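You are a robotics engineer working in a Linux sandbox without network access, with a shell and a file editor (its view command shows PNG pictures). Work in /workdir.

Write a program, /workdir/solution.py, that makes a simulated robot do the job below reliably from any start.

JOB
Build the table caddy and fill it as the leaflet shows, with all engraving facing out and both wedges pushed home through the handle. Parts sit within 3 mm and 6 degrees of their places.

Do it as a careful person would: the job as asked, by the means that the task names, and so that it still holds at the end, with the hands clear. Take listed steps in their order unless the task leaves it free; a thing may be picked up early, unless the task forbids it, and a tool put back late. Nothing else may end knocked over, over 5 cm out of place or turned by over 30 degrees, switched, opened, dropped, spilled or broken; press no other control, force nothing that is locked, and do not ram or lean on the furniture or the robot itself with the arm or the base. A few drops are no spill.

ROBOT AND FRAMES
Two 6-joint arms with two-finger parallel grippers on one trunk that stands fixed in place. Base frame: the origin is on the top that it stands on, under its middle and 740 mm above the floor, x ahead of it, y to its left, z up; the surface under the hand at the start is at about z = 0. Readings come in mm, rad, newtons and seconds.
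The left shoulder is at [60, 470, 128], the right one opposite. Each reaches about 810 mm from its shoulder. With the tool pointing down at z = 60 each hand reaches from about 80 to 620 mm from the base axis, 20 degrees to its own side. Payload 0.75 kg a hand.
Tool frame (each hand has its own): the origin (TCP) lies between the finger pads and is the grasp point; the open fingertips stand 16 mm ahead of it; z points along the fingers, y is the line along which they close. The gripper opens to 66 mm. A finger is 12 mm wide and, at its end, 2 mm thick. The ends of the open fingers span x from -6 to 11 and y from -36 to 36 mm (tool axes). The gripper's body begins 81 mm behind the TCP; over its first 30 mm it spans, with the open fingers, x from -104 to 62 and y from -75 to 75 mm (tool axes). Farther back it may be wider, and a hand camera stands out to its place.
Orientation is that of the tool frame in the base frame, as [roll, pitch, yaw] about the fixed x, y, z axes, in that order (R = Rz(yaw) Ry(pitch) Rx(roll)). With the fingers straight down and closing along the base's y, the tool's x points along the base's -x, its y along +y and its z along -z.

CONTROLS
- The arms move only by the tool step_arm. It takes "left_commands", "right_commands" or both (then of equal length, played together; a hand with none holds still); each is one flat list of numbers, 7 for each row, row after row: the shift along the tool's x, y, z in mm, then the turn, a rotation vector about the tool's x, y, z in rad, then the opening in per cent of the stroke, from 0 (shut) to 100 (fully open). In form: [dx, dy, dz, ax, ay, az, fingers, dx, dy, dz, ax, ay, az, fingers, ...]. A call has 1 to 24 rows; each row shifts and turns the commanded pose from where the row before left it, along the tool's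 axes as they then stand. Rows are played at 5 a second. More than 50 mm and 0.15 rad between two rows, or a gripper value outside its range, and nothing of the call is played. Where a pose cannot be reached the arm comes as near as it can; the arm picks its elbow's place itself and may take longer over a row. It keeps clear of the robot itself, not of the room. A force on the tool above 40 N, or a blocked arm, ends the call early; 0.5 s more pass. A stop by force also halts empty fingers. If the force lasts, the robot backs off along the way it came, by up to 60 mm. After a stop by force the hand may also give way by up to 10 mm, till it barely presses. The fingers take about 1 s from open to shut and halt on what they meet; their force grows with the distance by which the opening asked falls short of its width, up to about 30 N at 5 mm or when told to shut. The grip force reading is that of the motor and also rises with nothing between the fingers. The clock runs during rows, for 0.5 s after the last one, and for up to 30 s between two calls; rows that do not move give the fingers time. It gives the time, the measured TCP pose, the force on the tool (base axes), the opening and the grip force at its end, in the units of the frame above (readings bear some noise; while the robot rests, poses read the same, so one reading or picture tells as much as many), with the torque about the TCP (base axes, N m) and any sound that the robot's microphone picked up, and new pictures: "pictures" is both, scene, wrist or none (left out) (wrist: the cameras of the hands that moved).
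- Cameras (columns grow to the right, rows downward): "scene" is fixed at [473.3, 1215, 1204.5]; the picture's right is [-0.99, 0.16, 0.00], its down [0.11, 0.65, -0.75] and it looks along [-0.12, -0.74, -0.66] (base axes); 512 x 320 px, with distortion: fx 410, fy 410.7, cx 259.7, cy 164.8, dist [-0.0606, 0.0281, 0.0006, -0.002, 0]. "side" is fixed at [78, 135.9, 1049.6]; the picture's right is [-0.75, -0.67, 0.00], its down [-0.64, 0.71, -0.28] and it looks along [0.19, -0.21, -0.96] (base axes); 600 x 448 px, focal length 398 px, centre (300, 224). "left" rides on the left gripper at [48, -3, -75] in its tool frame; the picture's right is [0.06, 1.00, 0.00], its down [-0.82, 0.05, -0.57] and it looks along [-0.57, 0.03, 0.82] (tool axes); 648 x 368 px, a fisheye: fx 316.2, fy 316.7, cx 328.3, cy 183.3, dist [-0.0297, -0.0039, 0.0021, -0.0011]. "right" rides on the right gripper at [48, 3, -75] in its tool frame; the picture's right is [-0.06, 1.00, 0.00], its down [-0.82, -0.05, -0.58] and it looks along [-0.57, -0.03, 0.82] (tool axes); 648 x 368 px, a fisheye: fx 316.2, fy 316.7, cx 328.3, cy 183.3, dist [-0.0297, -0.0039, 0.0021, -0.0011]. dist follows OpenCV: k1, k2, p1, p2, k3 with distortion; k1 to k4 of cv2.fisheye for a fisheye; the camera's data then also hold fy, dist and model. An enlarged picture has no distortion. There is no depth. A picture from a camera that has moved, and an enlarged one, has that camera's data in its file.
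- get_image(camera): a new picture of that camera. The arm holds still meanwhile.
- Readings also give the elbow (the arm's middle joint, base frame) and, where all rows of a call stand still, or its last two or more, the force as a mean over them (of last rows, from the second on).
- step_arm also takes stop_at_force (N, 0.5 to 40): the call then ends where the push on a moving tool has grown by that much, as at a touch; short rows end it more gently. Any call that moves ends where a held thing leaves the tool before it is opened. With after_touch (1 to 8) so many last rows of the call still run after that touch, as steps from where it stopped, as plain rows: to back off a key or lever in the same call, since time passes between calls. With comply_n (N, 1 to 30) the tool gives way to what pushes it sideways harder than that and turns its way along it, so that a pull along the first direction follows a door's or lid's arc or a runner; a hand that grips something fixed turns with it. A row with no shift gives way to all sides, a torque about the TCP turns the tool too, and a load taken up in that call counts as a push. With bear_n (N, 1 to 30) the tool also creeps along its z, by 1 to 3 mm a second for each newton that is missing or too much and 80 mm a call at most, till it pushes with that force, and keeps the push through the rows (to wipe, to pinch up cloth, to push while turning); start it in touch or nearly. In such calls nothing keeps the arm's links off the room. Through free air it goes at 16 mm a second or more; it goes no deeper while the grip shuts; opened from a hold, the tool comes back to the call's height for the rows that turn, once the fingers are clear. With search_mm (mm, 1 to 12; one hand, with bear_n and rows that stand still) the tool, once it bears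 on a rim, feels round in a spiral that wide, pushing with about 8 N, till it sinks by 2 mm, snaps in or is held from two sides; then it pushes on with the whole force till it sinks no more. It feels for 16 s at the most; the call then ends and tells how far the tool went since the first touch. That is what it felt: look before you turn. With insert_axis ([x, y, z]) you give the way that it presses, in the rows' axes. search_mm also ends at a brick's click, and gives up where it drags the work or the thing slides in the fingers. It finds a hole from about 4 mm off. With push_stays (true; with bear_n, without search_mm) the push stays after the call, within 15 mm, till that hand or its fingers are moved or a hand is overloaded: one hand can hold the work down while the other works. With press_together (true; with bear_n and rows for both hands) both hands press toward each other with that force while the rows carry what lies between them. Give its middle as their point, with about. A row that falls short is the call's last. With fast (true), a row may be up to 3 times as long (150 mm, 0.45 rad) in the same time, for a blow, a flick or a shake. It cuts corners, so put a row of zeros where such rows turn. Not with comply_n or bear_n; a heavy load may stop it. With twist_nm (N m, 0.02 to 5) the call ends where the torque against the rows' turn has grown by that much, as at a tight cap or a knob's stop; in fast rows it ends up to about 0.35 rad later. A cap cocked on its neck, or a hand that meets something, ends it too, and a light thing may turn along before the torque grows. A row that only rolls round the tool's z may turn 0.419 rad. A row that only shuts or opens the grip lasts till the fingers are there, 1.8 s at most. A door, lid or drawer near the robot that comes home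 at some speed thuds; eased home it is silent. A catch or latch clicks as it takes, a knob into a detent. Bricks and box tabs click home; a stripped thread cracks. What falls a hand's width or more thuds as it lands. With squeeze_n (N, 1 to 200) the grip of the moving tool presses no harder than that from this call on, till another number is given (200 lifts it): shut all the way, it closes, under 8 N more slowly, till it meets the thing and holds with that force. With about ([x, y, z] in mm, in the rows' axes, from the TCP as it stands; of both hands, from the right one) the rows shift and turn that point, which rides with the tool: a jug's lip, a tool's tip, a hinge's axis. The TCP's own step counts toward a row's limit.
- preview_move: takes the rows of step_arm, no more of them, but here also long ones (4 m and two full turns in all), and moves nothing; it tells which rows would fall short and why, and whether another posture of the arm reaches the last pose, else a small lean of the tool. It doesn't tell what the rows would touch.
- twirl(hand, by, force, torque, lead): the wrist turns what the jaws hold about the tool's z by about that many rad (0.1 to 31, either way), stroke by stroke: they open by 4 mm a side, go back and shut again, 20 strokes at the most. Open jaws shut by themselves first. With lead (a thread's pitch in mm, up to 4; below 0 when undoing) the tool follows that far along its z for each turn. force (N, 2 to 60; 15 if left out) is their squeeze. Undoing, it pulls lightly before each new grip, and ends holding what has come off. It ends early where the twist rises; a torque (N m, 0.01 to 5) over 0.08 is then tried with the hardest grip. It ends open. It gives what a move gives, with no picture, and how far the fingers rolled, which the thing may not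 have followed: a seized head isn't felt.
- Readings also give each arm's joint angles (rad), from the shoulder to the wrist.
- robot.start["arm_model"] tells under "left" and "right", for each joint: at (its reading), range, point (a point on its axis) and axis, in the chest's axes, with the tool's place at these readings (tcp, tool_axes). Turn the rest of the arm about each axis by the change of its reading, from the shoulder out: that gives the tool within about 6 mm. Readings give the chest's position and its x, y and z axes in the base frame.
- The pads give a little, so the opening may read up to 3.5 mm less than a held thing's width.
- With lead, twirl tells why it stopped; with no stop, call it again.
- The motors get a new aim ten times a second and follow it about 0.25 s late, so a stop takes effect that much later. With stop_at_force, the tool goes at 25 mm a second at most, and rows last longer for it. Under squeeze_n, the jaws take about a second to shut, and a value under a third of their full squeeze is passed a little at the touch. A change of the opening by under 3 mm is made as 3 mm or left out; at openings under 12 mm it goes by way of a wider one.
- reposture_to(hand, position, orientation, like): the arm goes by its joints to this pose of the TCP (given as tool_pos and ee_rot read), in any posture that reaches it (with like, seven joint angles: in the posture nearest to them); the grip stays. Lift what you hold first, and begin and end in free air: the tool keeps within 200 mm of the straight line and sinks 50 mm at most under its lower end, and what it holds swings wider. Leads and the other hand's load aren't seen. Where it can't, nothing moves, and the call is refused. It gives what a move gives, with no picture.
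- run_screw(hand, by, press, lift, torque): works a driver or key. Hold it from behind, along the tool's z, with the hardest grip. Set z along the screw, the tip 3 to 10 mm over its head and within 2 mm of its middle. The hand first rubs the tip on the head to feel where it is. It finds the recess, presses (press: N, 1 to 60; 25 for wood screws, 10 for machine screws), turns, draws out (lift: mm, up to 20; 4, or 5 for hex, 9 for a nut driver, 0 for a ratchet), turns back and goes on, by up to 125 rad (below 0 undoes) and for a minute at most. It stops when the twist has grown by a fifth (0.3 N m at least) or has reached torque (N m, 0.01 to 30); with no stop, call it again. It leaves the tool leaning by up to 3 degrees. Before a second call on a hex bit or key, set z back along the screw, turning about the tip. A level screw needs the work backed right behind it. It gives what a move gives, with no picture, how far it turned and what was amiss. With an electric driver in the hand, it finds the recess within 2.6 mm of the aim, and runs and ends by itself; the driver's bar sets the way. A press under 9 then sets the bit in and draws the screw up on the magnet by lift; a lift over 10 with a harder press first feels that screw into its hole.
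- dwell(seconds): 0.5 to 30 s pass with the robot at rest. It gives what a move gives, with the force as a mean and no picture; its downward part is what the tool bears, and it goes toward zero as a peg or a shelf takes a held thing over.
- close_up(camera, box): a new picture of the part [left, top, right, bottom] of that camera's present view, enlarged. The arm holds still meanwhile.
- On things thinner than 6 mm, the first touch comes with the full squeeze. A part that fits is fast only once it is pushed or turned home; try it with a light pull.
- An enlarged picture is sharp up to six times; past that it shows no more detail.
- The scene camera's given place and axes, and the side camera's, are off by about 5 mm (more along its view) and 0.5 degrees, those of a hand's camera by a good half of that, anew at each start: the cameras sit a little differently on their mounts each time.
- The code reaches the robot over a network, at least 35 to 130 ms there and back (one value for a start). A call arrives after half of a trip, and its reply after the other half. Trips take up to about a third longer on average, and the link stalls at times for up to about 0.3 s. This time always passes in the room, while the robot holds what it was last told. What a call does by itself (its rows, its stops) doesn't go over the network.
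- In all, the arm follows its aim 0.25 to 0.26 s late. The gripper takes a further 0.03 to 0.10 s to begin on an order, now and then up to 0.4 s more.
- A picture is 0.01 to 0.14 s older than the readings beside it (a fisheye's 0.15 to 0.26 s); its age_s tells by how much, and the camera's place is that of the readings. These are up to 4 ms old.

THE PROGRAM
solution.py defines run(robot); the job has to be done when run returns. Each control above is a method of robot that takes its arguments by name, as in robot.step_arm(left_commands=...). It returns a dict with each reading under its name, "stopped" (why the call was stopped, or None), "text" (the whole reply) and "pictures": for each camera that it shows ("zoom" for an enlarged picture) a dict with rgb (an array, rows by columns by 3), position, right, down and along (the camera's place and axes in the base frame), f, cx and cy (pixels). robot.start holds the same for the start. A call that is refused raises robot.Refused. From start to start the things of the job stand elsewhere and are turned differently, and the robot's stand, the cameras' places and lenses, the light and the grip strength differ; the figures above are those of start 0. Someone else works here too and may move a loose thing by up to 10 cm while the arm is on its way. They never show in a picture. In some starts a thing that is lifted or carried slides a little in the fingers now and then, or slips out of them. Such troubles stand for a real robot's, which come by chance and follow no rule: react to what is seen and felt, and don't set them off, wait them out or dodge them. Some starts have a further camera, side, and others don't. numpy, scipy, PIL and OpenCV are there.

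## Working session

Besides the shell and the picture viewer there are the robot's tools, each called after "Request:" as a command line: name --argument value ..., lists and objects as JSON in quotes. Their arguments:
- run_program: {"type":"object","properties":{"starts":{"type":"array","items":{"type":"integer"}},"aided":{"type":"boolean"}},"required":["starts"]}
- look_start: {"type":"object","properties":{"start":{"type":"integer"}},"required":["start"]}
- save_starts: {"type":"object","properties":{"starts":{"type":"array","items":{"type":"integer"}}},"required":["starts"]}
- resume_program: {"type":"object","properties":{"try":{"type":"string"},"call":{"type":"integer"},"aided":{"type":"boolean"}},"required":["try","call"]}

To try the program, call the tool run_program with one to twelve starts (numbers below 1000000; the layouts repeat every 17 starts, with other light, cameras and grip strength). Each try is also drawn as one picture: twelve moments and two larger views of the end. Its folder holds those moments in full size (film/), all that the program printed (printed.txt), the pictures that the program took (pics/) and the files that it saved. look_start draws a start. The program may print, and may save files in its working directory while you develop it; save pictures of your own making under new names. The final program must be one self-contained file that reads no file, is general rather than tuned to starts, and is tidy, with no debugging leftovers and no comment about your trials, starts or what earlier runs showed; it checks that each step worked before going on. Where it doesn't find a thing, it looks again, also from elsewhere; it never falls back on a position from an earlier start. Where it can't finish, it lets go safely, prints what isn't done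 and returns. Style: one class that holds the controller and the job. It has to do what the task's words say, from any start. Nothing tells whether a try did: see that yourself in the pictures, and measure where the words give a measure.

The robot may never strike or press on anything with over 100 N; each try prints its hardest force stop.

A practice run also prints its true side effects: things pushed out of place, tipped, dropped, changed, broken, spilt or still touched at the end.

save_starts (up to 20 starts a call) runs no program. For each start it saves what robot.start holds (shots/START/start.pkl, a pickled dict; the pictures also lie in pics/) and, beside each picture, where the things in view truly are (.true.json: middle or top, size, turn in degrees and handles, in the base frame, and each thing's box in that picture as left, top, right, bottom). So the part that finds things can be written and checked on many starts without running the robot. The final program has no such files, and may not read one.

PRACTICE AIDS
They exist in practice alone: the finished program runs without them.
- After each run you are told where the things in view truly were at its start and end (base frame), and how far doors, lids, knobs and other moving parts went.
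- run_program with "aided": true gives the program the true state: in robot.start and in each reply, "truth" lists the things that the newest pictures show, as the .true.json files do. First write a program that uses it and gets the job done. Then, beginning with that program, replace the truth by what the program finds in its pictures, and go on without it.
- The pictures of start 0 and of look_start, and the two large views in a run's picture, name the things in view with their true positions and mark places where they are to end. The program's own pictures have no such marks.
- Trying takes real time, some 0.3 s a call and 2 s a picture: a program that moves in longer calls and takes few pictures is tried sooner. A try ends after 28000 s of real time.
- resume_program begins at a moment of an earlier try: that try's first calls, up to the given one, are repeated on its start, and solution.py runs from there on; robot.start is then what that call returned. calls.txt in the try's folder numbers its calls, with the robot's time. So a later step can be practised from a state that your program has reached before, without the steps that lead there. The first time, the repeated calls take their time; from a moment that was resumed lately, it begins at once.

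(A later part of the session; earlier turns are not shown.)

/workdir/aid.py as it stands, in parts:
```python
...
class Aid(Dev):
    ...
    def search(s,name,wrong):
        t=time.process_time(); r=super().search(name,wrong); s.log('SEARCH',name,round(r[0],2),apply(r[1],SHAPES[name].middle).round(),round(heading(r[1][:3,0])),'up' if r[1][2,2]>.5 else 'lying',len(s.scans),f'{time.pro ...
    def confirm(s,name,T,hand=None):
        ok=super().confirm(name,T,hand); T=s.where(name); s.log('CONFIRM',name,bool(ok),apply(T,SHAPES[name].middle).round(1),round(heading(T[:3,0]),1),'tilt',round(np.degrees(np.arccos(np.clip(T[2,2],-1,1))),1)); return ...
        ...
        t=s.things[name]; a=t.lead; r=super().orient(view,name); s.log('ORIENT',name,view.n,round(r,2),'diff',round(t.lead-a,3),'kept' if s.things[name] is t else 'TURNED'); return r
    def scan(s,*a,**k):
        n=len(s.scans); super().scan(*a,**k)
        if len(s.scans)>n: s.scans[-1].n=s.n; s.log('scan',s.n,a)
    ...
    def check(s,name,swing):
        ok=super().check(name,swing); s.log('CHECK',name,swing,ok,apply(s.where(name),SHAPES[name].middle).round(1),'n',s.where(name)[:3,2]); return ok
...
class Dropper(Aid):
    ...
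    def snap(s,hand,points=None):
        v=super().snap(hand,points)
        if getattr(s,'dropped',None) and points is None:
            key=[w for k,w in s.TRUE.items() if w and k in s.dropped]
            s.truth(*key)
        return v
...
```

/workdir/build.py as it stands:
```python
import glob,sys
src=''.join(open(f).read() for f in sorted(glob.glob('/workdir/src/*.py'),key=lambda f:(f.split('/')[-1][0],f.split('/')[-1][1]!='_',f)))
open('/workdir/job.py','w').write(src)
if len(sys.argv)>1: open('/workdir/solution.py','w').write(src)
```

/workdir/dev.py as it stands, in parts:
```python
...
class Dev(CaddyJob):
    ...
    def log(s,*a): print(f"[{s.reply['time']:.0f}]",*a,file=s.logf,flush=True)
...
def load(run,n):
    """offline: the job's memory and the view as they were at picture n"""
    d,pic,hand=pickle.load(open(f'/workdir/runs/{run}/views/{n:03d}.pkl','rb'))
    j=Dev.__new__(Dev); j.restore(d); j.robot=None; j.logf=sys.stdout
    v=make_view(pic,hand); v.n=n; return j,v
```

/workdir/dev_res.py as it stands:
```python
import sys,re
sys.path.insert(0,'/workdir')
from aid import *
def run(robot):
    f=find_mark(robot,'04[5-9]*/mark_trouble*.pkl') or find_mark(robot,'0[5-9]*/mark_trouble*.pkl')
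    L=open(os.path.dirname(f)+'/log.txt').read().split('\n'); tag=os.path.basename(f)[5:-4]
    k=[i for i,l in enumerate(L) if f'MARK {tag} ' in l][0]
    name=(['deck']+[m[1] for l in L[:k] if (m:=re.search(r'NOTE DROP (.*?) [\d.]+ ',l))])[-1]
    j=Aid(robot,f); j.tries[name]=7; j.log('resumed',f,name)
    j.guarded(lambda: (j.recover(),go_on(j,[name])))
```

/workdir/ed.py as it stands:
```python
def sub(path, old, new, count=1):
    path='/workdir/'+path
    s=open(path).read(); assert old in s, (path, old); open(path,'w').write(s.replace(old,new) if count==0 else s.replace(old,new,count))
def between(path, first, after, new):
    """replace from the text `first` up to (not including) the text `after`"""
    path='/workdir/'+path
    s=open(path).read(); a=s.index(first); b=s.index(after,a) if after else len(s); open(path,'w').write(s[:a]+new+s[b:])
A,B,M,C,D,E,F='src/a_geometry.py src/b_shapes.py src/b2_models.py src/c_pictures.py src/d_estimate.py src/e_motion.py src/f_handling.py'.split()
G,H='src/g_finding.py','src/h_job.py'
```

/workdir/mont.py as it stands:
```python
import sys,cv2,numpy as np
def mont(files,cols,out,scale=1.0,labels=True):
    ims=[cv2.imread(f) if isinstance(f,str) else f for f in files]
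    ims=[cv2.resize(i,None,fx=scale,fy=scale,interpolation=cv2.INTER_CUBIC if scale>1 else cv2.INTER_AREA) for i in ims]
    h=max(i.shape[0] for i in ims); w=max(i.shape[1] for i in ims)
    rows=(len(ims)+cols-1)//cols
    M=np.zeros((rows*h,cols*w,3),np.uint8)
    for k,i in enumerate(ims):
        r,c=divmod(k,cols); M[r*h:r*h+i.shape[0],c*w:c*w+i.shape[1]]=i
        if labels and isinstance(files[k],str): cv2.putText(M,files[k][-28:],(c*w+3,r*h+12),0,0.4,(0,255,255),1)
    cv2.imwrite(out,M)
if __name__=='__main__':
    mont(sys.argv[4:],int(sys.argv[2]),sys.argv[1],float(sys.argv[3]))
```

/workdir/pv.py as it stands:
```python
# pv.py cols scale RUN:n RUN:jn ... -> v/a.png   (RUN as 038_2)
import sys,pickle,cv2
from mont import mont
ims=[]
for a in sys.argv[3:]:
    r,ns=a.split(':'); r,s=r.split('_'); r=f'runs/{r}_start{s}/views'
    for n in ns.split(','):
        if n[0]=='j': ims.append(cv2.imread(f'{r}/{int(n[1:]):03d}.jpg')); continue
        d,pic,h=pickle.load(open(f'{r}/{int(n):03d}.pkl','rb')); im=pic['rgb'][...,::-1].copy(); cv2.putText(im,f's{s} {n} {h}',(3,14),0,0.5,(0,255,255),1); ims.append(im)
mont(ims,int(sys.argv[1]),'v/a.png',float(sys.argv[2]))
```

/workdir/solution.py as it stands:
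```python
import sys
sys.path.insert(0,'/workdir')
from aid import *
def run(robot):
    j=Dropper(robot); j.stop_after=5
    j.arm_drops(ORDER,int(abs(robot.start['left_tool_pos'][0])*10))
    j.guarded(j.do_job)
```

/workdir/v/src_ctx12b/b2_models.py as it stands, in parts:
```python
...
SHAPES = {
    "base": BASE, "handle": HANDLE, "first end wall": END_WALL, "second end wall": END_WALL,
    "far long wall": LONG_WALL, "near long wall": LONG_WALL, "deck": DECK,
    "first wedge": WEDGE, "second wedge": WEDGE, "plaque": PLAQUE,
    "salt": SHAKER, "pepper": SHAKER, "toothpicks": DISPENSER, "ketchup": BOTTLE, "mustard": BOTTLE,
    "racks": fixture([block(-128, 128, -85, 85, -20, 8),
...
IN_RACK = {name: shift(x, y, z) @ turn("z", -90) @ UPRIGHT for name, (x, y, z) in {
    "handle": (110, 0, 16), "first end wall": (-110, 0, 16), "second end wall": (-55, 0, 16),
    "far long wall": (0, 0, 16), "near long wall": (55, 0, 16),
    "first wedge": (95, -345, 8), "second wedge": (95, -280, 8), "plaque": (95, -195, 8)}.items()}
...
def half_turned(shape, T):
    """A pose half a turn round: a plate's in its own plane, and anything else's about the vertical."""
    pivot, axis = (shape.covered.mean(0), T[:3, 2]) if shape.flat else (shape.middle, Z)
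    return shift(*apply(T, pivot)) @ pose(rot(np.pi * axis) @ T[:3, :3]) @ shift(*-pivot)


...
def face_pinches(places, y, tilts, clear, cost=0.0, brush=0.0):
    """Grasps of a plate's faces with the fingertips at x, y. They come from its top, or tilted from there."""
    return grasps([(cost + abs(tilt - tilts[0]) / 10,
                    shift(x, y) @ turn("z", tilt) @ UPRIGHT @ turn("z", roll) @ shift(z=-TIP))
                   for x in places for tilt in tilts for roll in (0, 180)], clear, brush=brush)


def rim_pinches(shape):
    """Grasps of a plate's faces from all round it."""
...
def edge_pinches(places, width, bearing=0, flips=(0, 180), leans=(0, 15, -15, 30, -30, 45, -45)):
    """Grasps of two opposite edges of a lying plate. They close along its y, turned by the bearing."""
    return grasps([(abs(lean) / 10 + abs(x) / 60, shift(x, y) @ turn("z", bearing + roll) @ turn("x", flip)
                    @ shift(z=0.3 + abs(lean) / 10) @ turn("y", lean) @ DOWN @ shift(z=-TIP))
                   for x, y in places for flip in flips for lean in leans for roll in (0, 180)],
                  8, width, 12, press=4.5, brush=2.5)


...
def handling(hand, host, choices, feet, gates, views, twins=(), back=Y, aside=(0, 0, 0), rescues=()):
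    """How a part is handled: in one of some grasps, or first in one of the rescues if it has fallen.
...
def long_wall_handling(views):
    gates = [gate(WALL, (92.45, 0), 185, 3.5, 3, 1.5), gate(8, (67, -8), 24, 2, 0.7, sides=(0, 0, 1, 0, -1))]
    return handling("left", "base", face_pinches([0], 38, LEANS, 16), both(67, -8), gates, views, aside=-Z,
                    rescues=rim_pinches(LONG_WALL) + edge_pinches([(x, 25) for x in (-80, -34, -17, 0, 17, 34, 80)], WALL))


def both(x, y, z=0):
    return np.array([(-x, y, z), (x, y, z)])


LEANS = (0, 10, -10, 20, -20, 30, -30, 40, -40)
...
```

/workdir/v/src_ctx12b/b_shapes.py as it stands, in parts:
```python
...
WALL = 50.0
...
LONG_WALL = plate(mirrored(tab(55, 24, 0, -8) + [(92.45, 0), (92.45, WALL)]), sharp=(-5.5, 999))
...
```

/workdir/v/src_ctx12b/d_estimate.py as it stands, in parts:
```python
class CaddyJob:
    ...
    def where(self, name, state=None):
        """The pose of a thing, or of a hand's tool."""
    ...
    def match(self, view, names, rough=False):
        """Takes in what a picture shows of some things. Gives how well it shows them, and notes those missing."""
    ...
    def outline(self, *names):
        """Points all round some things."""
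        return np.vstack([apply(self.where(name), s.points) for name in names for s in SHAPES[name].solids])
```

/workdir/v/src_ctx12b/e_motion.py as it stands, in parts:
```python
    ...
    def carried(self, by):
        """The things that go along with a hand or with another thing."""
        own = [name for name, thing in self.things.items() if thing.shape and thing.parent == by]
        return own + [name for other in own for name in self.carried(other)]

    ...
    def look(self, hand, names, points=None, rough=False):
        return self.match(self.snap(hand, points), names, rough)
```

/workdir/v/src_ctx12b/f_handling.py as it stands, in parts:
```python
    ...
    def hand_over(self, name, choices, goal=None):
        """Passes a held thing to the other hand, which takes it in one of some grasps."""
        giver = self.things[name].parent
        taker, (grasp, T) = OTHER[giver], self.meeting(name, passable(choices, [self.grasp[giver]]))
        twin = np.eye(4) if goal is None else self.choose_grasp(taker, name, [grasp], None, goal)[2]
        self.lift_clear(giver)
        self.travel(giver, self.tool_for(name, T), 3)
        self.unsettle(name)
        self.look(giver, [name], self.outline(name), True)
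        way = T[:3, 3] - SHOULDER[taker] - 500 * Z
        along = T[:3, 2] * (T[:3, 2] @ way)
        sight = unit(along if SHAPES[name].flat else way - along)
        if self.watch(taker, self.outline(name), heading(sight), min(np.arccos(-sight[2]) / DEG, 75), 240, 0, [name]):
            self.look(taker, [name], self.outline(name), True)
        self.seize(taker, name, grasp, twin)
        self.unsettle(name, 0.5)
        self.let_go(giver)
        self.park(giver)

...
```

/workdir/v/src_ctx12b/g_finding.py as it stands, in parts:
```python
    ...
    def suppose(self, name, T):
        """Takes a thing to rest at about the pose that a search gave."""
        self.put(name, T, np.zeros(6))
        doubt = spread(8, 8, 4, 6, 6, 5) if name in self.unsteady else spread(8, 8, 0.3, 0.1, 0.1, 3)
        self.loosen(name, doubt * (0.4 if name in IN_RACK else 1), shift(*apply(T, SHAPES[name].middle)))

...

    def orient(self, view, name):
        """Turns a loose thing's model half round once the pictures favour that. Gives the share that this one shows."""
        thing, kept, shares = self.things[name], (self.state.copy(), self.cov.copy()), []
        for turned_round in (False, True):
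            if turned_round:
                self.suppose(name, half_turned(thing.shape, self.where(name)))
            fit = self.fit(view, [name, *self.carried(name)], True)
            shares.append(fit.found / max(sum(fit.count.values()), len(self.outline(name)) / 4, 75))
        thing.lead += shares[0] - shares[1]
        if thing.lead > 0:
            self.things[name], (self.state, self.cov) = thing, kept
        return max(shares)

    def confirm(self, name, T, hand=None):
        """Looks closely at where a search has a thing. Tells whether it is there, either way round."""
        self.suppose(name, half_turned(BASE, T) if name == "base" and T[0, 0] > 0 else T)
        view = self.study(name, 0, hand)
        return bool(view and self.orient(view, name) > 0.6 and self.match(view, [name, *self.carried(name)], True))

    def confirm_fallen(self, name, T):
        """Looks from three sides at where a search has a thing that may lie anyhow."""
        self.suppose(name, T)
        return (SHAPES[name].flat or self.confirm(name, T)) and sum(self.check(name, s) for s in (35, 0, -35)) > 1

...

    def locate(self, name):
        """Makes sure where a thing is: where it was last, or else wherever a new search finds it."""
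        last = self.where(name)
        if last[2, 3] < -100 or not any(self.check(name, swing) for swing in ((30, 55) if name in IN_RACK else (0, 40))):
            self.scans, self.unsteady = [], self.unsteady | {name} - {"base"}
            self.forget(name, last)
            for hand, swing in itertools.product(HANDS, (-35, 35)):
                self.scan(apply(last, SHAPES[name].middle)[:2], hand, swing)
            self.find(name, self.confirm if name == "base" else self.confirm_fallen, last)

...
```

```bash
cd /workdir && sed -n 1660,1760p runs/055_start92/log.txt | cut -c1-200 | grep -E "fit|approach|SEIZ|NOTE|CHECK deck|GRASP right" | cut -c1-170; sed -n 2066,2124p runs/055_start92/log.txt | grep -E "approach|SEIZ|NOTE|CHECK deck|GRASP right|fit" | tail -12| cut -c1-170
```

```text
[2453] fit 437 right rough {'deck': (0.93, 728), 'first wedge': (1.0, 24)} 0.16s
[2453] CHECK deck -35 True [ 320.1 -163.    17.5] n [-0.08  0.21  0.98]
[2460] fit 438 left rough {'base': (1.0, 94), 'handle': (0.94, 126), 'first end wall': (0.83, 115), 'second end wall': (0.84, 101), 'far long wall': (1.0, 128), 'near lon
[2460] GRASP right deck 9.8 w 15.5 at [ 0. 58.  0.] skew [0. 0. 0.] q [ 48.  17. 104. -13.  65.  32.] [70. 23. 87.  0. 70. 66.] z [ 0.08 -0.21 -0.98] [-0.  0. -1.] 0.0s
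[2464] approach right deck [ 342. -215.   31.] z [ 0.08 -0.21 -0.98] y [-0.37  0.9  -0.22]
[2467] fit 439 right rough {'deck': (0.93, 366)} 0.23s
[2475] fit 440 right rough {'deck': (0.93, 360), 'first end wall': (1.0, 22)} 0.24s
[2478] SEIZED right deck opening 13.7
[2481] NOTE the right arm was stopped: stopped in row 8 (right hand): the held thing left the tool; the commanded pose is now the measured one | RuntimeError step set_in 
[2496] fit 441 left rough {'base': (0.89, 188), 'handle': (0.99, 120), 'first end wall': (0.95, 87), 'second end wall': (0.79, 82), 'far long wall': (0.99, 45), 'near lon
[2501] fit 442 left rough {'handle': (0.67, 12), 'first end wall': (0.9, 76), 'far long wall': (1.0, 87), 'near long wall': (1.0, 39), 'first wedge': (0.74, 24), 'second 
[2509] fit 443 right rough {'base': (0.88, 95), 'handle': (0.95, 67), 'first end wall': (0.86, 68), 'far long wall': (0.97, 93), 'near long wall': (1.0, 30), 'first wedge
[2509] fit 443 right rough {'base': (0.88, 95), 'handle': (0.95, 67), 'first end wall': (0.86, 68), 'far long wall': (0.99, 93), 'near long wall': (1.0, 30), 'first wedge
[2514] fit 444 right rough {'base': (1.0, 150), 'handle': (0.84, 132), 'first end wall': (0.84, 104), 'far long wall': (0.99, 55), 'near long wall': (0.37, 81), 'second w
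[2514] fit 444 right rough {'base': (1.0, 150), 'handle': (0.85, 131), 'first end wall': (0.84, 104), 'far long wall': (0.99, 55), 'near long wall': (0.62, 81), 'second w
[2514] fit 444 right rough {'base': (1.0, 150), 'handle': (0.84, 132), 'first end wall': (0.84, 104), 'far long wall': (0.99, 55), 'second wedge': (0.8, 23), 'plaque': (0
[2521] fit 445 right rough {'deck': (0.87, 794)} 0.27s
[2521] fit 445 right rough {'deck': (0.56, 783)} 0.13s
[2521] fit 445 right rough {'deck': (0.87, 794), 'first end wall': (0.76, 100), 'far long wall': (0.93, 56), 'first wedge': (0.94, 24), 'second wedge': (0.93, 23)} 0.22s
[2521] fit 445 right rough {'deck': (0.87, 794), 'first end wall': (0.76, 100), 'far long wall': (0.93, 56), 'first wedge': (0.94, 24), 'second wedge': (0.93, 23)} 0.22s
[2521] CHECK deck 35 True [ 326.2 -146.3   15.5] n [0.   0.13 0.99]
[2525] fit 446 right rough {'deck': (0.91, 729)} 0.27s
[2525] fit 446 right rough {'deck': (0.57, 703)} 0.13s
[2525] fit 446 right rough {'deck': (0.91, 729), 'first end wall': (1.0, 18), 'first wedge': (0.94, 24), 'second wedge': (0.93, 23)} 0.20s
[2525] CHECK deck 0 True [ 326.  -146.3   15.7] n [0.   0.13 0.99]
[2528] fit 447 right rough {'deck': (0.94, 666)} 0.25s
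[2528] fit 447 right rough {'deck': (0.55, 656)} 0.13s
[2528] fit 447 right rough {'deck': (0.94, 666), 'first wedge': (1.0, 24)} 0.16s
[2528] CHECK deck -35 True [ 326.  -146.3   15.7] n [0.   0.13 0.99]
[2536] fit 448 left rough {'base': (0.99, 94), 'handle': (0.94, 126), 'first end wall': (0.85, 113), 'second end wall': (0.82, 101), 'far long wall': (1.0, 129), 'near lo
[2536] GRASP right deck 8.0 w 15.5 at [ 0. 58.  0.] skew [0. 0. 0.] q [ 46.  21. 100.  -5.  65.  23.] [70. 23. 87.  0. 70. 66.] z [-0.   -0.13 -0.99] [-0.01  0.   -1.  ] 
[2540] approach right deck [ 351. -199.   23.] z [-0.   -0.13 -0.99] y [-0.42  0.9  -0.11]
[2543] fit 449 right rough {'deck': (0.93, 358)} 0.23s
[2550] fit 450 right rough {'deck': (0.95, 368), 'first end wall': (1.0, 18), 'second wedge': (0.0, 19)} 0.27s
[2550] fit 450 right rough {'deck': (0.95, 368), 'first end wall': (1.0, 18)} 0.13s
[2554] SEIZED right deck opening 13.3
[2556] NOTE the right arm was stopped: stopped in row 6 (right hand): the held thing left the tool; the commanded pose is now the measured one | RuntimeError step fetch p
[2565] fit 451 right rough {'deck': (0.92, 730)} 0.25s
[2565] fit 451 right rough {'deck': (0.57, 718)} 0.13s
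[2565] fit 451 right rough {'deck': (0.92, 729), 'first end wall': (1.0, 15), 'first wedge': (0.94, 24), 'second wedge': (0.93, 22)} 0.19s
[2565] CHECK deck 0 True [ 319.8 -156.9   16.5] n [-0.09  0.19  0.98]
[2572] fit 452 left rough {'base': (1.0, 94), 'handle': (0.94, 124), 'first end wall': (0.83, 115), 'second end wall': (0.8, 101), 'far long wall': (1.0, 126), 'near long
[2572] GRASP right deck 9.7 w 15.5 at [ 0. 58.  0.] skew [0. 0. 0.] q [ 49.  18. 103. -12.  64.  29.] [70. 23. 87.  0. 70. 66.] z [ 0.09 -0.19 -0.98] [-0.  0. -1.] 0.0s
[2576] approach right deck [ 345. -208.   29.] z [ 0.09 -0.19 -0.98] y [-0.43  0.88 -0.21]
[2580] fit 453 right rough {'deck': (0.93, 362)} 0.26s
[2587] fit 454 right rough {'deck': (0.93, 364), 'first end wall': (1.0, 26)} 0.26s
[2590] SEIZED right deck opening 13.7
[2602] fit 455 right rough {'handle': (0.94, 32), 'second end wall': (0.83, 57), 'near long wall': (0.0, 27), 'deck': (0.92, 200)} 0.28s
[2602] fit 455 right rough {'handle': (0.94, 32), 'second end wall': (0.83, 57), 'near long wall': (1.0, 27), 'deck': (0.93, 200)} 0.23s
[3050] fit 585 right rough {'deck': (0.9, 827)} 0.20s
[3050] fit 585 right rough {'deck': (0.58, 824)} 0.11s
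[3050] fit 585 right rough {'deck': (0.9, 827)} 0.11s
[3050] CHECK deck -35 True [ 350.6 -199.7   21.7] n [0.11 0.27 0.96]
[3056] fit 586 left rough {'base': (0.99, 94), 'handle': (0.9, 124), 'first end wall': (0.87, 95), 'second end wall': (0.82, 101), 'far long wall': (1.0, 126), 'near long
[3056] GRASP right deck 9.8 w 15.5 at [ 0. 58.  0.] skew [0. 0. 0.] q [ 43.  17. 103.  -7.  75.  68.] [70. 22. 88. -0. 70. 66.] z [-0.11 -0.27 -0.96] [ 0.   -0.01 -1.  ] 
[3060] approach right deck [ 330. -251.   39.] z [-0.11 -0.27 -0.96] y [ 0.36  0.89 -0.29]
[3063] fit 587 right rough {'deck': (0.93, 357)} 0.17s
[3071] fit 588 right rough {'deck': (0.95, 351)} 0.19s
[3074] SEIZED right deck opening 13.7
[3076] NOTE the right arm was stopped: stopped in row 5 (right hand): the held thing left the tool; the commanded pose is now the measured one | RuntimeError step fetch p
[3076] NOTE FAILED deck the right arm was stopped: stopped in row 5 (right hand): the held thing left the tool; the commanded pose is now the measured one
```

```bash
cd /workdir && python3 pv.py 3 0.8 055_92:435,440,445,450,585,588
```

```text
(no output)
```

View /workdir/v/a.png

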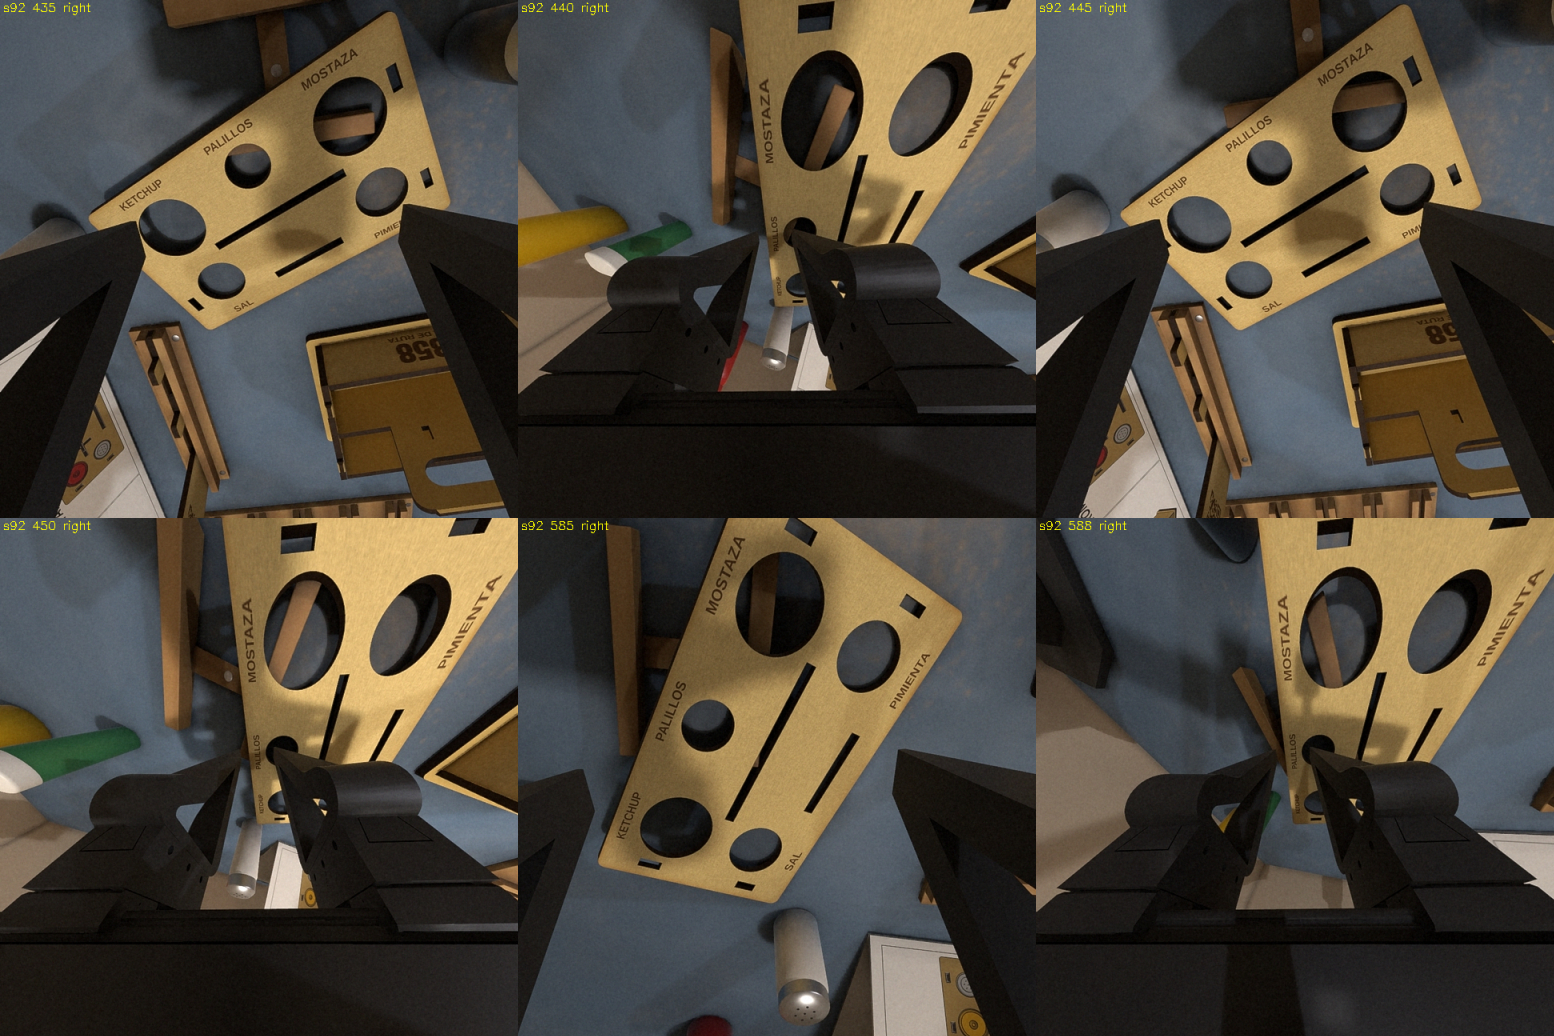

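```bash
cd /workdir && cat > e1.py <<'EOF'
from ed import *
between(G,'    def orient(self, view, name):','    def confirm(self','''    def both_ways(self, view, name):
        """The shares of a thing's outline that a picture shows, the way round that its model is and the other."""
        thing, state, cov, T, shares = self.things[name], self.state.copy(), self.cov.copy(), self.where(name), []
        for guess in (T, half_turned(thing.shape, T)):
            self.suppose(name, guess)
            fit = self.fit(view, [name, *self.carried(name)], True)
            shares.append(fit.found / max(sum(fit.count.values()), len(self.outline(name)) / 4, 75))
        self.things[name], self.state, self.cov = thing, state, cov
        return shares

    def orient(self, view, name):
        """Turns a loose thing's model half round once the pictures favour that. Gives the share that this one shows."""
        shares = self.both_ways(view, name)
        self.things[name].lead += shares[0] - shares[1]
        if self.things[name].lead <= 0:
            self.suppose(name, half_turned(SHAPES[name], self.where(name)))
        return max(shares)

''')
sub(G,'''(SHAPES[name].flat or self.confirm(name, T)) and sum(self.check(name, s) for s in (35, 0, -35)) > 1''','''(SHAPES[name].flat or self.confirm(name, T)) and self.check_all_round(name)''')
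sub(G,'''        """Looks from three sides at where a search has a thing that may lie anyhow."""''','''        """Looks well at where a search has a thing that may lie anyhow."""''')
between(G,'    def locate(self, name):','            self.scans, self.unsteady','''    def check_all_round(self, name):
        return sum(self.check(name, swing) for swing in (35, 0, -35)) > 1

    def locate(self, name):
        """Makes sure where a thing is: where it was last, or else wherever a new search finds it."""
        last, swings = self.where(name), (30, 55) if name in IN_RACK else (0, 40)
        if last[2, 3] < -100 or not (self.check_all_round(name) if name in self.missing
                                     else any(self.check(name, swing) for swing in swings)):
''')
sub(F,'''            self.look(taker, [name], self.outline(name), True)
''','''            view = self.snap(taker, self.outline(name))
            self.match(view, [name], True)
            if SHAPES[name].flat and np.subtract(*self.both_ways(view, name)) < -0.05:
                raise RuntimeError(f"the {name} is held the wrong way round")
''')
sub(M,'''    return handling("left", "base", face_pinches([0], 38, LEANS, 16), both(67, -8), gates, views, aside=-Z,
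                    rescues=rim_pinches(LONG_WALL) + edge_pinches([(x, 25) for x in (-80, -34, -17, 0, 17, 34, 80)], WALL))''',
'''    brushing = face_pinches([0], 38, [0], 16, 12, 9)  # The handle may lean into the fingers' way, and then yields.
    edges = edge_pinches([(x, 25) for x in (-80, -34, -17, 0, 17, 34, 80)], WALL)
    return handling("left", "base", face_pinches([0], 38, LEANS, 16) + brushing, both(67, -8), gates, views,
                    aside=-Z, rescues=rim_pinches(LONG_WALL) + edges)''')
sub('aid.py','''    def scan(s,*a,**k):''','''    def both_ways(s,view,name):
        r=super().both_ways(view,name); s.log('WAYS',name,view.n,np.round(r,3),s.things[name].parent); return r
    def scan(s,*a,**k):''')
EOF
python3 e1.py && python3 build.py && cp dev_res.py solution.py && grep -n "MARK trouble" runs/055_start92/log.txt runs/055_start89/log.txt runs/055_start87/log.txt | head -30; cat dev.py | head -80
```

```text
runs/055_start92/log.txt:192:[280] MARK trouble132 call 132
runs/055_start92/log.txt:355:[591] MARK trouble284 call 284
runs/055_start92/log.txt:510:[807] MARK trouble392 call 392
runs/055_start92/log.txt:681:[1069] MARK trouble514 call 514
runs/055_start92/log.txt:954:[1424] MARK trouble719 call 719
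runs/055_start92/log.txt:1197:[1772] MARK trouble900 call 900
runs/055_start92/log.txt:1621:[2386] MARK trouble1312 call 1312
runs/055_start92/log.txt:1679:[2481] MARK trouble1357 call 1357
runs/055_start92/log.txt:1734:[2556] MARK trouble1391 call 1391
runs/055_start92/log.txt:2067:[2980] MARK trouble1741 call 1741
runs/055_start92/log.txt:2123:[3076] MARK trouble1786 call 1786
runs/055_start89/log.txt:122:[176] MARK trouble76 call 76
runs/055_start89/log.txt:200:[293] MARK trouble130 call 130
runs/055_start89/log.txt:321:[474] MARK trouble221 call 221
runs/055_start89/log.txt:467:[645] MARK trouble313 call 313
runs/055_start89/log.txt:592:[817] MARK trouble404 call 404
runs/055_start89/log.txt:816:[1034] MARK trouble543 call 543
runs/055_start89/log.txt:1035:[1326] MARK trouble694 call 694
runs/055_start89/log.txt:1069:[1364] MARK trouble711 call 711
runs/055_start89/log.txt:1095:[1400] MARK trouble726 call 726
runs/055_start89/log.txt:1121:[1440] MARK trouble742 call 742
runs/055_start89/log.txt:1149:[1480] MARK trouble758 call 758
runs/055_start89/log.txt:1177:[1523] MARK trouble774 call 774
runs/055_start87/log.txt:162:[251] MARK trouble108 call 108
runs/055_start87/log.txt:345:[552] MARK trouble237 call 237
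runs/055_start87/log.txt:515:[780] MARK trouble351 call 351
runs/055_start87/log.txt:685:[1021] MARK trouble469 call 469
runs/055_start87/log.txt:785:[1177] MARK trouble535 call 535
runs/055_start87/log.txt:982:[1528] MARK trouble701 call 701
runs/055_start87/log.txt:1064:[1611] MARK trouble735 call 735
import sys,os,pickle,time,traceback,copy
sys.path.insert(0,'/workdir')
from job import *
import job
np.set_printoptions(precision=2,suppress=True,linewidth=170)
def deg(g): return np.r_[g[:3],np.degrees(g[3:])]
def xyz(T): return np.r_[T[:3,3],Rotation.from_matrix(T[:3,:3]).as_euler('xyz',degrees=True)]
class Spy:
    def __init__(s,r): s.r=r; s.start=r.start; s.Refused=r.Refused; s.calls=0; s.last=None
    def __getattr__(s,n):
        def call(**k): s.calls+=1; s.last=getattr(s.r,n)(**k); return s.last
        return call
class Dev(CaddyJob):
    def __init__(s,robot,resume=None):
        robot=Spy(robot); s.n=0; s.logf=open('log.txt','w'); os.makedirs('views',exist_ok=True)
        if resume:
            s.restore(resume); s.robot=robot; s.troubles=(RuntimeError,ValueError,robot.Refused); robot.calls=getattr(s,'calls',0); s.take(robot.start)
        else: super().__init__(robot)
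    def accept(s,f): s.state,s.cov=f.state,f.cov
    def log(s,*a): print(f"[{s.reply['time']:.0f}]",*a,file=s.logf,flush=True)
    def memory(s):
        if s.robot is not None: s.calls=s.robot.calls
        d={k:v for k,v in s.__dict__.items() if k not in('robot','logf','views','scans','troubles')}
        d['reply']={k:v for k,v in s.reply.items() if k!='pictures'}
        d['things']={n:Record(**{**t.__dict__,'shape':None if t.shape is SHAPES.get(n) else t.shape}) for n,t in s.things.items()}
        return d
    def restore(s,d):
        if isinstance(d,str): d=pickle.load(open(d,'rb'))
        if isinstance(d,tuple): d=d[0]
        s.anchor={}; s.scans=[]; s.unexplored={}; s.snags=[]; s.doubted=[]; s.tries=dict.fromkeys(HANDLING,0); s.unsteady={*IN_RACK,'deck'}; s.__dict__.update(copy.deepcopy(d))
        for g in s.grasp.values(): g.__dict__.setdefault('held',g.pose)
        for n,t in s.things.items(): t.shape=t.shape or SHAPES.get(n); t.__dict__.setdefault('lead',0.03)
    def mark(s,tag):
        s.calls=s.robot.calls
        pickle.dump(s.memory(),open(f'mark_{tag}.pkl','wb')); s.log('MARK',tag,'call',s.calls)
    def take(s,reply):
        super().take(reply)
        if reply.get('stopped') or 'short' in reply.get('text',''): s.log('STOP',reply['stopped'],[l for l in reply['text'].split('\n') if not l.startswith(('left_','right_','chest','time'))])
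    def snap(s,hand,points=None):
        v=super().snap(hand,points); s.n+=1; v.n=s.n
        pic=list(s.robot.last['pictures'].values())[0]
        pickle.dump((s.memory(),pic,hand),open(f'views/{s.n:03d}.pkl','wb')); return v
    def fit(s,view,names,rough=False):
        t=time.process_time(); f=super().fit(view,names,rough)
        s.log('fit',view.n,view.hand,'rough' if rough else '',{n:(round(float(v),2),f.count[n]) for n,v in f.share.items()},f'{time.process_time()-t:.2f}s')
        if s.robot is not None: cv2.imwrite(f'views/{view.n:03d}.jpg',s.draw(view,names,f.state))
        return f
    def draw(s,view,names,state=None,scale=1):
        state=s.state if state is None else state
        im=np.ascontiguousarray(view.rgb[...,::-1].clip(0,255).astype(np.uint8))
        if scale!=1: im=cv2.resize(im,None,fx=scale,fy=scale,interpolation=cv2.INTER_CUBIC)
        cam=s.where(view.hand+' camera',state)
        for n,(P,T,N,K) in s.visible_edges(view,names,state).items():
            p=(project(view,apply(inv(cam)@s.where(n,state),P))+0.5)*scale-0.5
            for q,k in zip(p,K): cv2.circle(im,tuple(np.round(q*16).astype(int).tolist()),12,[(0,0,255),(255,0,255),(0,255,0),(255,255,0),(255,128,0)][k],-1,cv2.LINE_AA,4)
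        cv2.putText(im,f'{view.n} {view.hand} t{s.reply["time"]:.0f}',(3,14),0,0.5,(0,255,255),1)
        return im
    def calib(s):
        for h in HANDS:
            e=s.state[s.slots[h]]; s.log(h,'off',np.degrees(e[:6]),'flex',np.degrees(e[7:11]),'mount',deg(s.state[s.slots[h+' camera']]),'+-',np.sqrt(np.diag(s.cov)[s.slots[h+' camera']])[:3],'play',deg(s.state[s.slots[h+' play']]))
def load(run,n):
    """offline: the job's memory and the view as they were at picture n"""
    d,pic,hand=pickle.load(open(f'/workdir/runs/{run}/views/{n:03d}.pkl','rb'))
    j=Dev.__new__(Dev); j.restore(d); j.robot=None; j.logf=sys.stdout
    v=make_view(pic,hand); v.n=n; return j,v
```

```bash
cd /workdir && cat > t25.py <<'EOF'
from aid import *
import glob,re,io
for f in sorted(glob.glob('runs/047*/log.txt')+glob.glob('runs/05*/log.txt')):
    L=open(f).read().split('\n'); run=f.split('/')[1]
    for k,l in enumerate(L):
        m=re.search(r'MEET (.*?) \d+ \[',l)
        if not m or m[1] in CONDIMENTS: continue
        name=m[1]
        for i in range(k,min(k+14,len(L)-1)):
            if 'approach' in L[i]: break
            if 'watch' in L[i] and ' fit ' in L[i+1]:
                n=int(L[i+1].split()[2])
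                if not os.path.exists(f'runs/{run}/views/{n:03d}.pkl'): break
                j,v=load(run,n); j.logf=io.StringIO(); j.match(v,[name],True); r=j.both_ways(v,name)
                print(run,name,n,np.round(r,2),round(r[0]-r[1],3),'<<<<' if r[0]-r[1]<0.05 else '',flush=True); break
EOF
time python3 t25.py 2>&1 | awk '{print}' | (grep -E "<<<<|Error|end wall"; true) | cut -c1-100 | head -70
```

```text
047_start69 second end wall 114 [0. 0.] 0.0 <<<<
047_start69 second end wall 124 [0.94 0.79] 0.146 
047_start71 second end wall 142 [0.78 0.68] 0.102 
047_start76 first end wall 91 [0.7  0.64] 0.061 
047_start76 first end wall 95 [0.36 0.23] 0.131 
047_start76 first end wall 112 [0.76 0.71] 0.058 
047_start76 second end wall 142 [0.97 0.8 ] 0.167 
047_start81 second end wall 112 [0.97 0.88] 0.081 
047_start81 near long wall 150 [0.43 0.41] 0.019 <<<<
047_start81 near long wall 163 [0.51 0.6 ] -0.089 <<<<
047_start81 near long wall 168 [0.51 0.66] -0.146 <<<<
050_start79 first end wall 106 [0. 0.] 0.0 <<<<
050_start79 first end wall 117 [0.7  0.61] 0.089 
050_start79 first end wall 123 [0.85 0.71] 0.14 
052_start71 first end wall 111 [0.93 0.82] 0.106 
053_start79 first end wall 100 [0.81 0.7 ] 0.109 
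053_start79 first end wall 104 [0.83 0.65] 0.179 
055_start85 second end wall 111 [0.92 0.81] 0.108 
055_start85 second end wall 115 [0.85 0.69] 0.16 
055_start87 first end wall 85 [0.88 0.75] 0.125 
055_start87 second end wall 120 [0.92 0.82] 0.099 
055_start90 first end wall 85 [0.82 0.7 ] 0.125 
055_start90 first end wall 89 [0.9  0.76] 0.14 
055_start90 far long wall 234 [0.28 0.25] 0.032 <<<<
055_start92 first end wall 96 [1.   0.88] 0.116 
055_start92 second end wall 128 [0.72 0.85] -0.136 <<<<
055_start92 second end wall 133 [0.82 0.95] -0.133 <<<<
055_start94 first end wall 103 [0.84 0.71] 0.133 
real	0m20.280s
user	0m20.061s
sys	0m0.309s
```

Request:
resume_program --try "055_start92" --call 392 --aided true

```text
start 92: the program ran to its end; ended at 950 s after 69 calls; force stops 0; side effects: none; picture: runs/056_start92/film.png
truly, at the start (base frame, mm): caddy base middle [195.0, 27.0, 5.0], turned -22.0 degrees; caddy end wall middle [240.0, 295.0, 40.0], turned -90.0 degrees; engraved caddy wall middle [350.0, 295.0, 37.0], turned -90.0 degrees; caddy end wall middle [295.0, 295.0, 40.0], turned -90.0 degrees; engraved caddy wall middle [405.0, 295.0, 37.0], turned -90.0 degrees; caddy handle middle [460.0, 295.0, 75.0], turned -90.0 degrees; ketchup bottle middle [631.0, -218.0, 73.0], turned 4.0 degrees; mustard bottle middle [393.0, -60.0, 73.0], turned 88.0 degrees; salt shaker middle [488.0, -155.0, 44.0], turned -13.0 degrees; pepper shaker middle [195.0, -203.0, 44.0], turned -85.0 degrees; toothpick dispenser middle [413.0, -338.0, 44.0], turned -73.0 degrees; caddy deck middle [315.0, -240.0, 23.0], turned -90.0 degrees; caddy wedge middle [445.0, 13.0, 24.0], turned -90.0 degrees; caddy wedge middle [445.0, -52.0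, 24.0], turned -90.0 degrees; menu plaque middle [445.0, 100.0, 64.0], turned -90.0 degrees; caddy leaflet middle [604.0, 106.0, 133.0], turned -92.0 degrees
truly, at the end (base frame, mm): caddy base middle [218.0, 18.0, 5.0], turned 1.0 degrees; caddy end wall middle [314.0, 20.0, 34.0], turned -89.0 degrees; engraved caddy wall middle [350.0, 295.0, 37.0], turned -90.0 degrees; caddy end wall middle [122.0, 17.0, 34.0], turned -89.0 degrees; engraved caddy wall middle [405.0, 295.0, 37.0], turned -90.0 degrees; caddy handle middle [218.0, 18.0, 69.0], turned 1.0 degrees; ketchup bottle middle [631.0, -218.0, 73.0], turned 4.0 degrees; mustard bottle middle [449.0, -458.0, 73.0], turned 39.0 degrees; salt shaker middle [488.0, -155.0, 44.0], turned -13.0 degrees; pepper shaker middle [195.0, -203.0, 44.0], turned -85.0 degrees; toothpick dispenser middle [413.0, -338.0, 44.0], turned -73.0 degrees; caddy deck middle [315.0, -240.0, 23.0], turned -90.0 degrees; caddy wedge middle [445.0, 13.0, 24.0], turned -90.0 degrees; caddy wedge middle [445.0, -52.0, 24.0], turned -90.0 degrees; menu plaque middle [445.0, 100.0, 64.0], turned -90.0 degrees; caddy leaflet middle [609.0, 105.0, 133.0], turned -93.0 degrees
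```

Request:
resume_program --try "055_start87" --call 701 --aided true

```text
start 87: the program ran to its end; ended at 1846 s after 125 calls; force stops 3, the hardest at 43 N; side effects: none; picture: runs/057_start87/film.png
truly, at the start (base frame, mm): caddy base middle [246.0, -108.0, 5.0], turned 177.0 degrees; caddy end wall middle [240.0, 245.0, 40.0], turned -90.0 degrees; engraved caddy wall middle [350.0, 245.0, 37.0], turned -90.0 degrees; caddy end wall middle [295.0, 245.0, 40.0], turned -90.0 degrees; engraved caddy wall middle [405.0, 245.0, 37.0], turned -90.0 degrees; caddy handle middle [460.0, 245.0, 75.0], turned -90.0 degrees; ketchup bottle middle [427.0, -200.0, 73.0], turned 3.0 degrees; mustard bottle middle [447.0, -294.0, 73.0], turned -135.0 degrees; salt shaker middle [198.0, -488.0, 44.0], turned 79.0 degrees; pepper shaker middle [519.0, -356.0, 44.0], turned -3.0 degrees; toothpick dispenser middle [553.0, -485.0, 44.0], turned -138.0 degrees; caddy deck middle [261.0, -254.0, 22.0], turned -103.0 degrees; caddy wedge middle [445.0, -37.0, 24.0], turned -90.0 degrees; caddy wedge middle [445.0, -102.0, 24.0], turned -90.0 degrees; menu plaque middle [445.0, 50.0, 64.0], turned -90.0 degrees; caddy leaflet middle [609.0, 30.0, 133.0], turned -89.0 degrees
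truly, at the end (base frame, mm): caddy base middle [233.0, 23.0, 5.0], turned -178.0 degrees; caddy end wall middle [331.0, 26.0, 34.0], turned 92.0 degrees; engraved caddy wall middle [267.0, 41.0, 64.0], turned -17.0 degrees; caddy end wall middle [137.0, 20.0, 34.0], turned -88.0 degrees; engraved caddy wall middle [231.0, 79.0, 31.0], turned -178.0 degrees; caddy handle middle [233.0, 19.0, 69.0], turned 2.0 degrees; ketchup bottle middle [427.0, -200.0, 73.0], turned 3.0 degrees; mustard bottle middle [447.0, -294.0, 73.0], turned -135.0 degrees; salt shaker middle [198.0, -488.0, 44.0], turned 79.0 degrees; pepper shaker middle [519.0, -356.0, 44.0], turned -3.0 degrees; toothpick dispenser middle [553.0, -485.0, 44.0], turned -138.0 degrees; caddy deck middle [261.0, -253.0, 22.0], turned -104.0 degrees; caddy wedge middle [445.0, -37.0, 24.0], turned -90.0 degrees; caddy wedge middle [445.0, -102.0, 24.0], turned -90.0 degrees; menu plaque middle [445.0, 50.0, 64.0], turned -90.0 degrees
failed the far long wall isn't where it was
```

Request:
resume_program --try "055_start89" --call 694 --aided true

```text
start 89: the program ran to its end; ended at 1586 s after 102 calls; force stops 1, the hardest at 40 N; side effects: none; picture: runs/058_start89/film.png
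truly, at the start (base frame, mm): caddy base middle [196.0, 42.0, 5.0], turned -44.0 degrees; caddy end wall middle [240.0, 245.0, 40.0], turned -90.0 degrees; engraved caddy wall middle [350.0, 245.0, 37.0], turned -90.0 degrees; caddy end wall middle [295.0, 245.0, 40.0], turned -90.0 degrees; engraved caddy wall middle [405.0, 245.0, 37.0], turned -90.0 degrees; caddy handle middle [460.0, 245.0, 75.0], turned -90.0 degrees; ketchup bottle middle [431.0, -168.0, 73.0], turned 90.0 degrees; mustard bottle middle [440.0, -569.0, 73.0], turned -69.0 degrees; salt shaker middle [469.0, -442.0, 44.0], turned 102.0 degrees; pepper shaker middle [592.0, -287.0, 44.0], turned 18.0 degrees; toothpick dispenser middle [239.0, -550.0, 44.0], turned -49.0 degrees; caddy deck middle [315.0, -290.0, 23.0], turned -90.0 degrees; caddy wedge middle [445.0, -37.0, 24.0], turned -90.0 degrees; caddy wedge middle [445.0, -102.0, 24.0], turned -90.0 degrees; menu plaque middle [445.0, 50.0, 64.0], turned -90.0 degrees; caddy leaflet middle [601.0, 1.0, 133.0], turned -94.0 degrees
truly, at the end (base frame, mm): caddy base middle [227.0, 12.0, 5.0], turned -7.0 degrees; caddy end wall middle [324.0, 1.0, 34.0], turned -97.0 degrees; engraved caddy wall middle [234.0, -43.0, 57.0], turned -8.0 degrees; caddy end wall middle [131.0, 23.0, 34.0], turned -97.0 degrees; engraved caddy wall middle [233.0, 68.0, 31.0], turned 173.0 degrees; caddy handle middle [226.0, 12.0, 69.0], turned -7.0 degrees; ketchup bottle middle [431.0, -168.0, 73.0], turned 90.0 degrees; mustard bottle middle [440.0, -569.0, 73.0], turned -69.0 degrees; salt shaker middle [469.0, -442.0, 44.0], turned 102.0 degrees; pepper shaker middle [592.0, -287.0, 44.0], turned 18.0 degrees; toothpick dispenser middle [239.0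, -550.0, 44.0], turned -49.0 degrees; caddy deck middle [315.0, -290.0, 23.0], turned -90.0 degrees; caddy wedge middle [445.0, -37.0, 24.0], turned -90.0 degrees; caddy wedge middle [445.0, -102.0, 24.0], turned -90.0 degrees; menu plaque middle [445.0, 50.0, 64.0], turned -90.0 degrees
failed the far long wall isn't where it was
```

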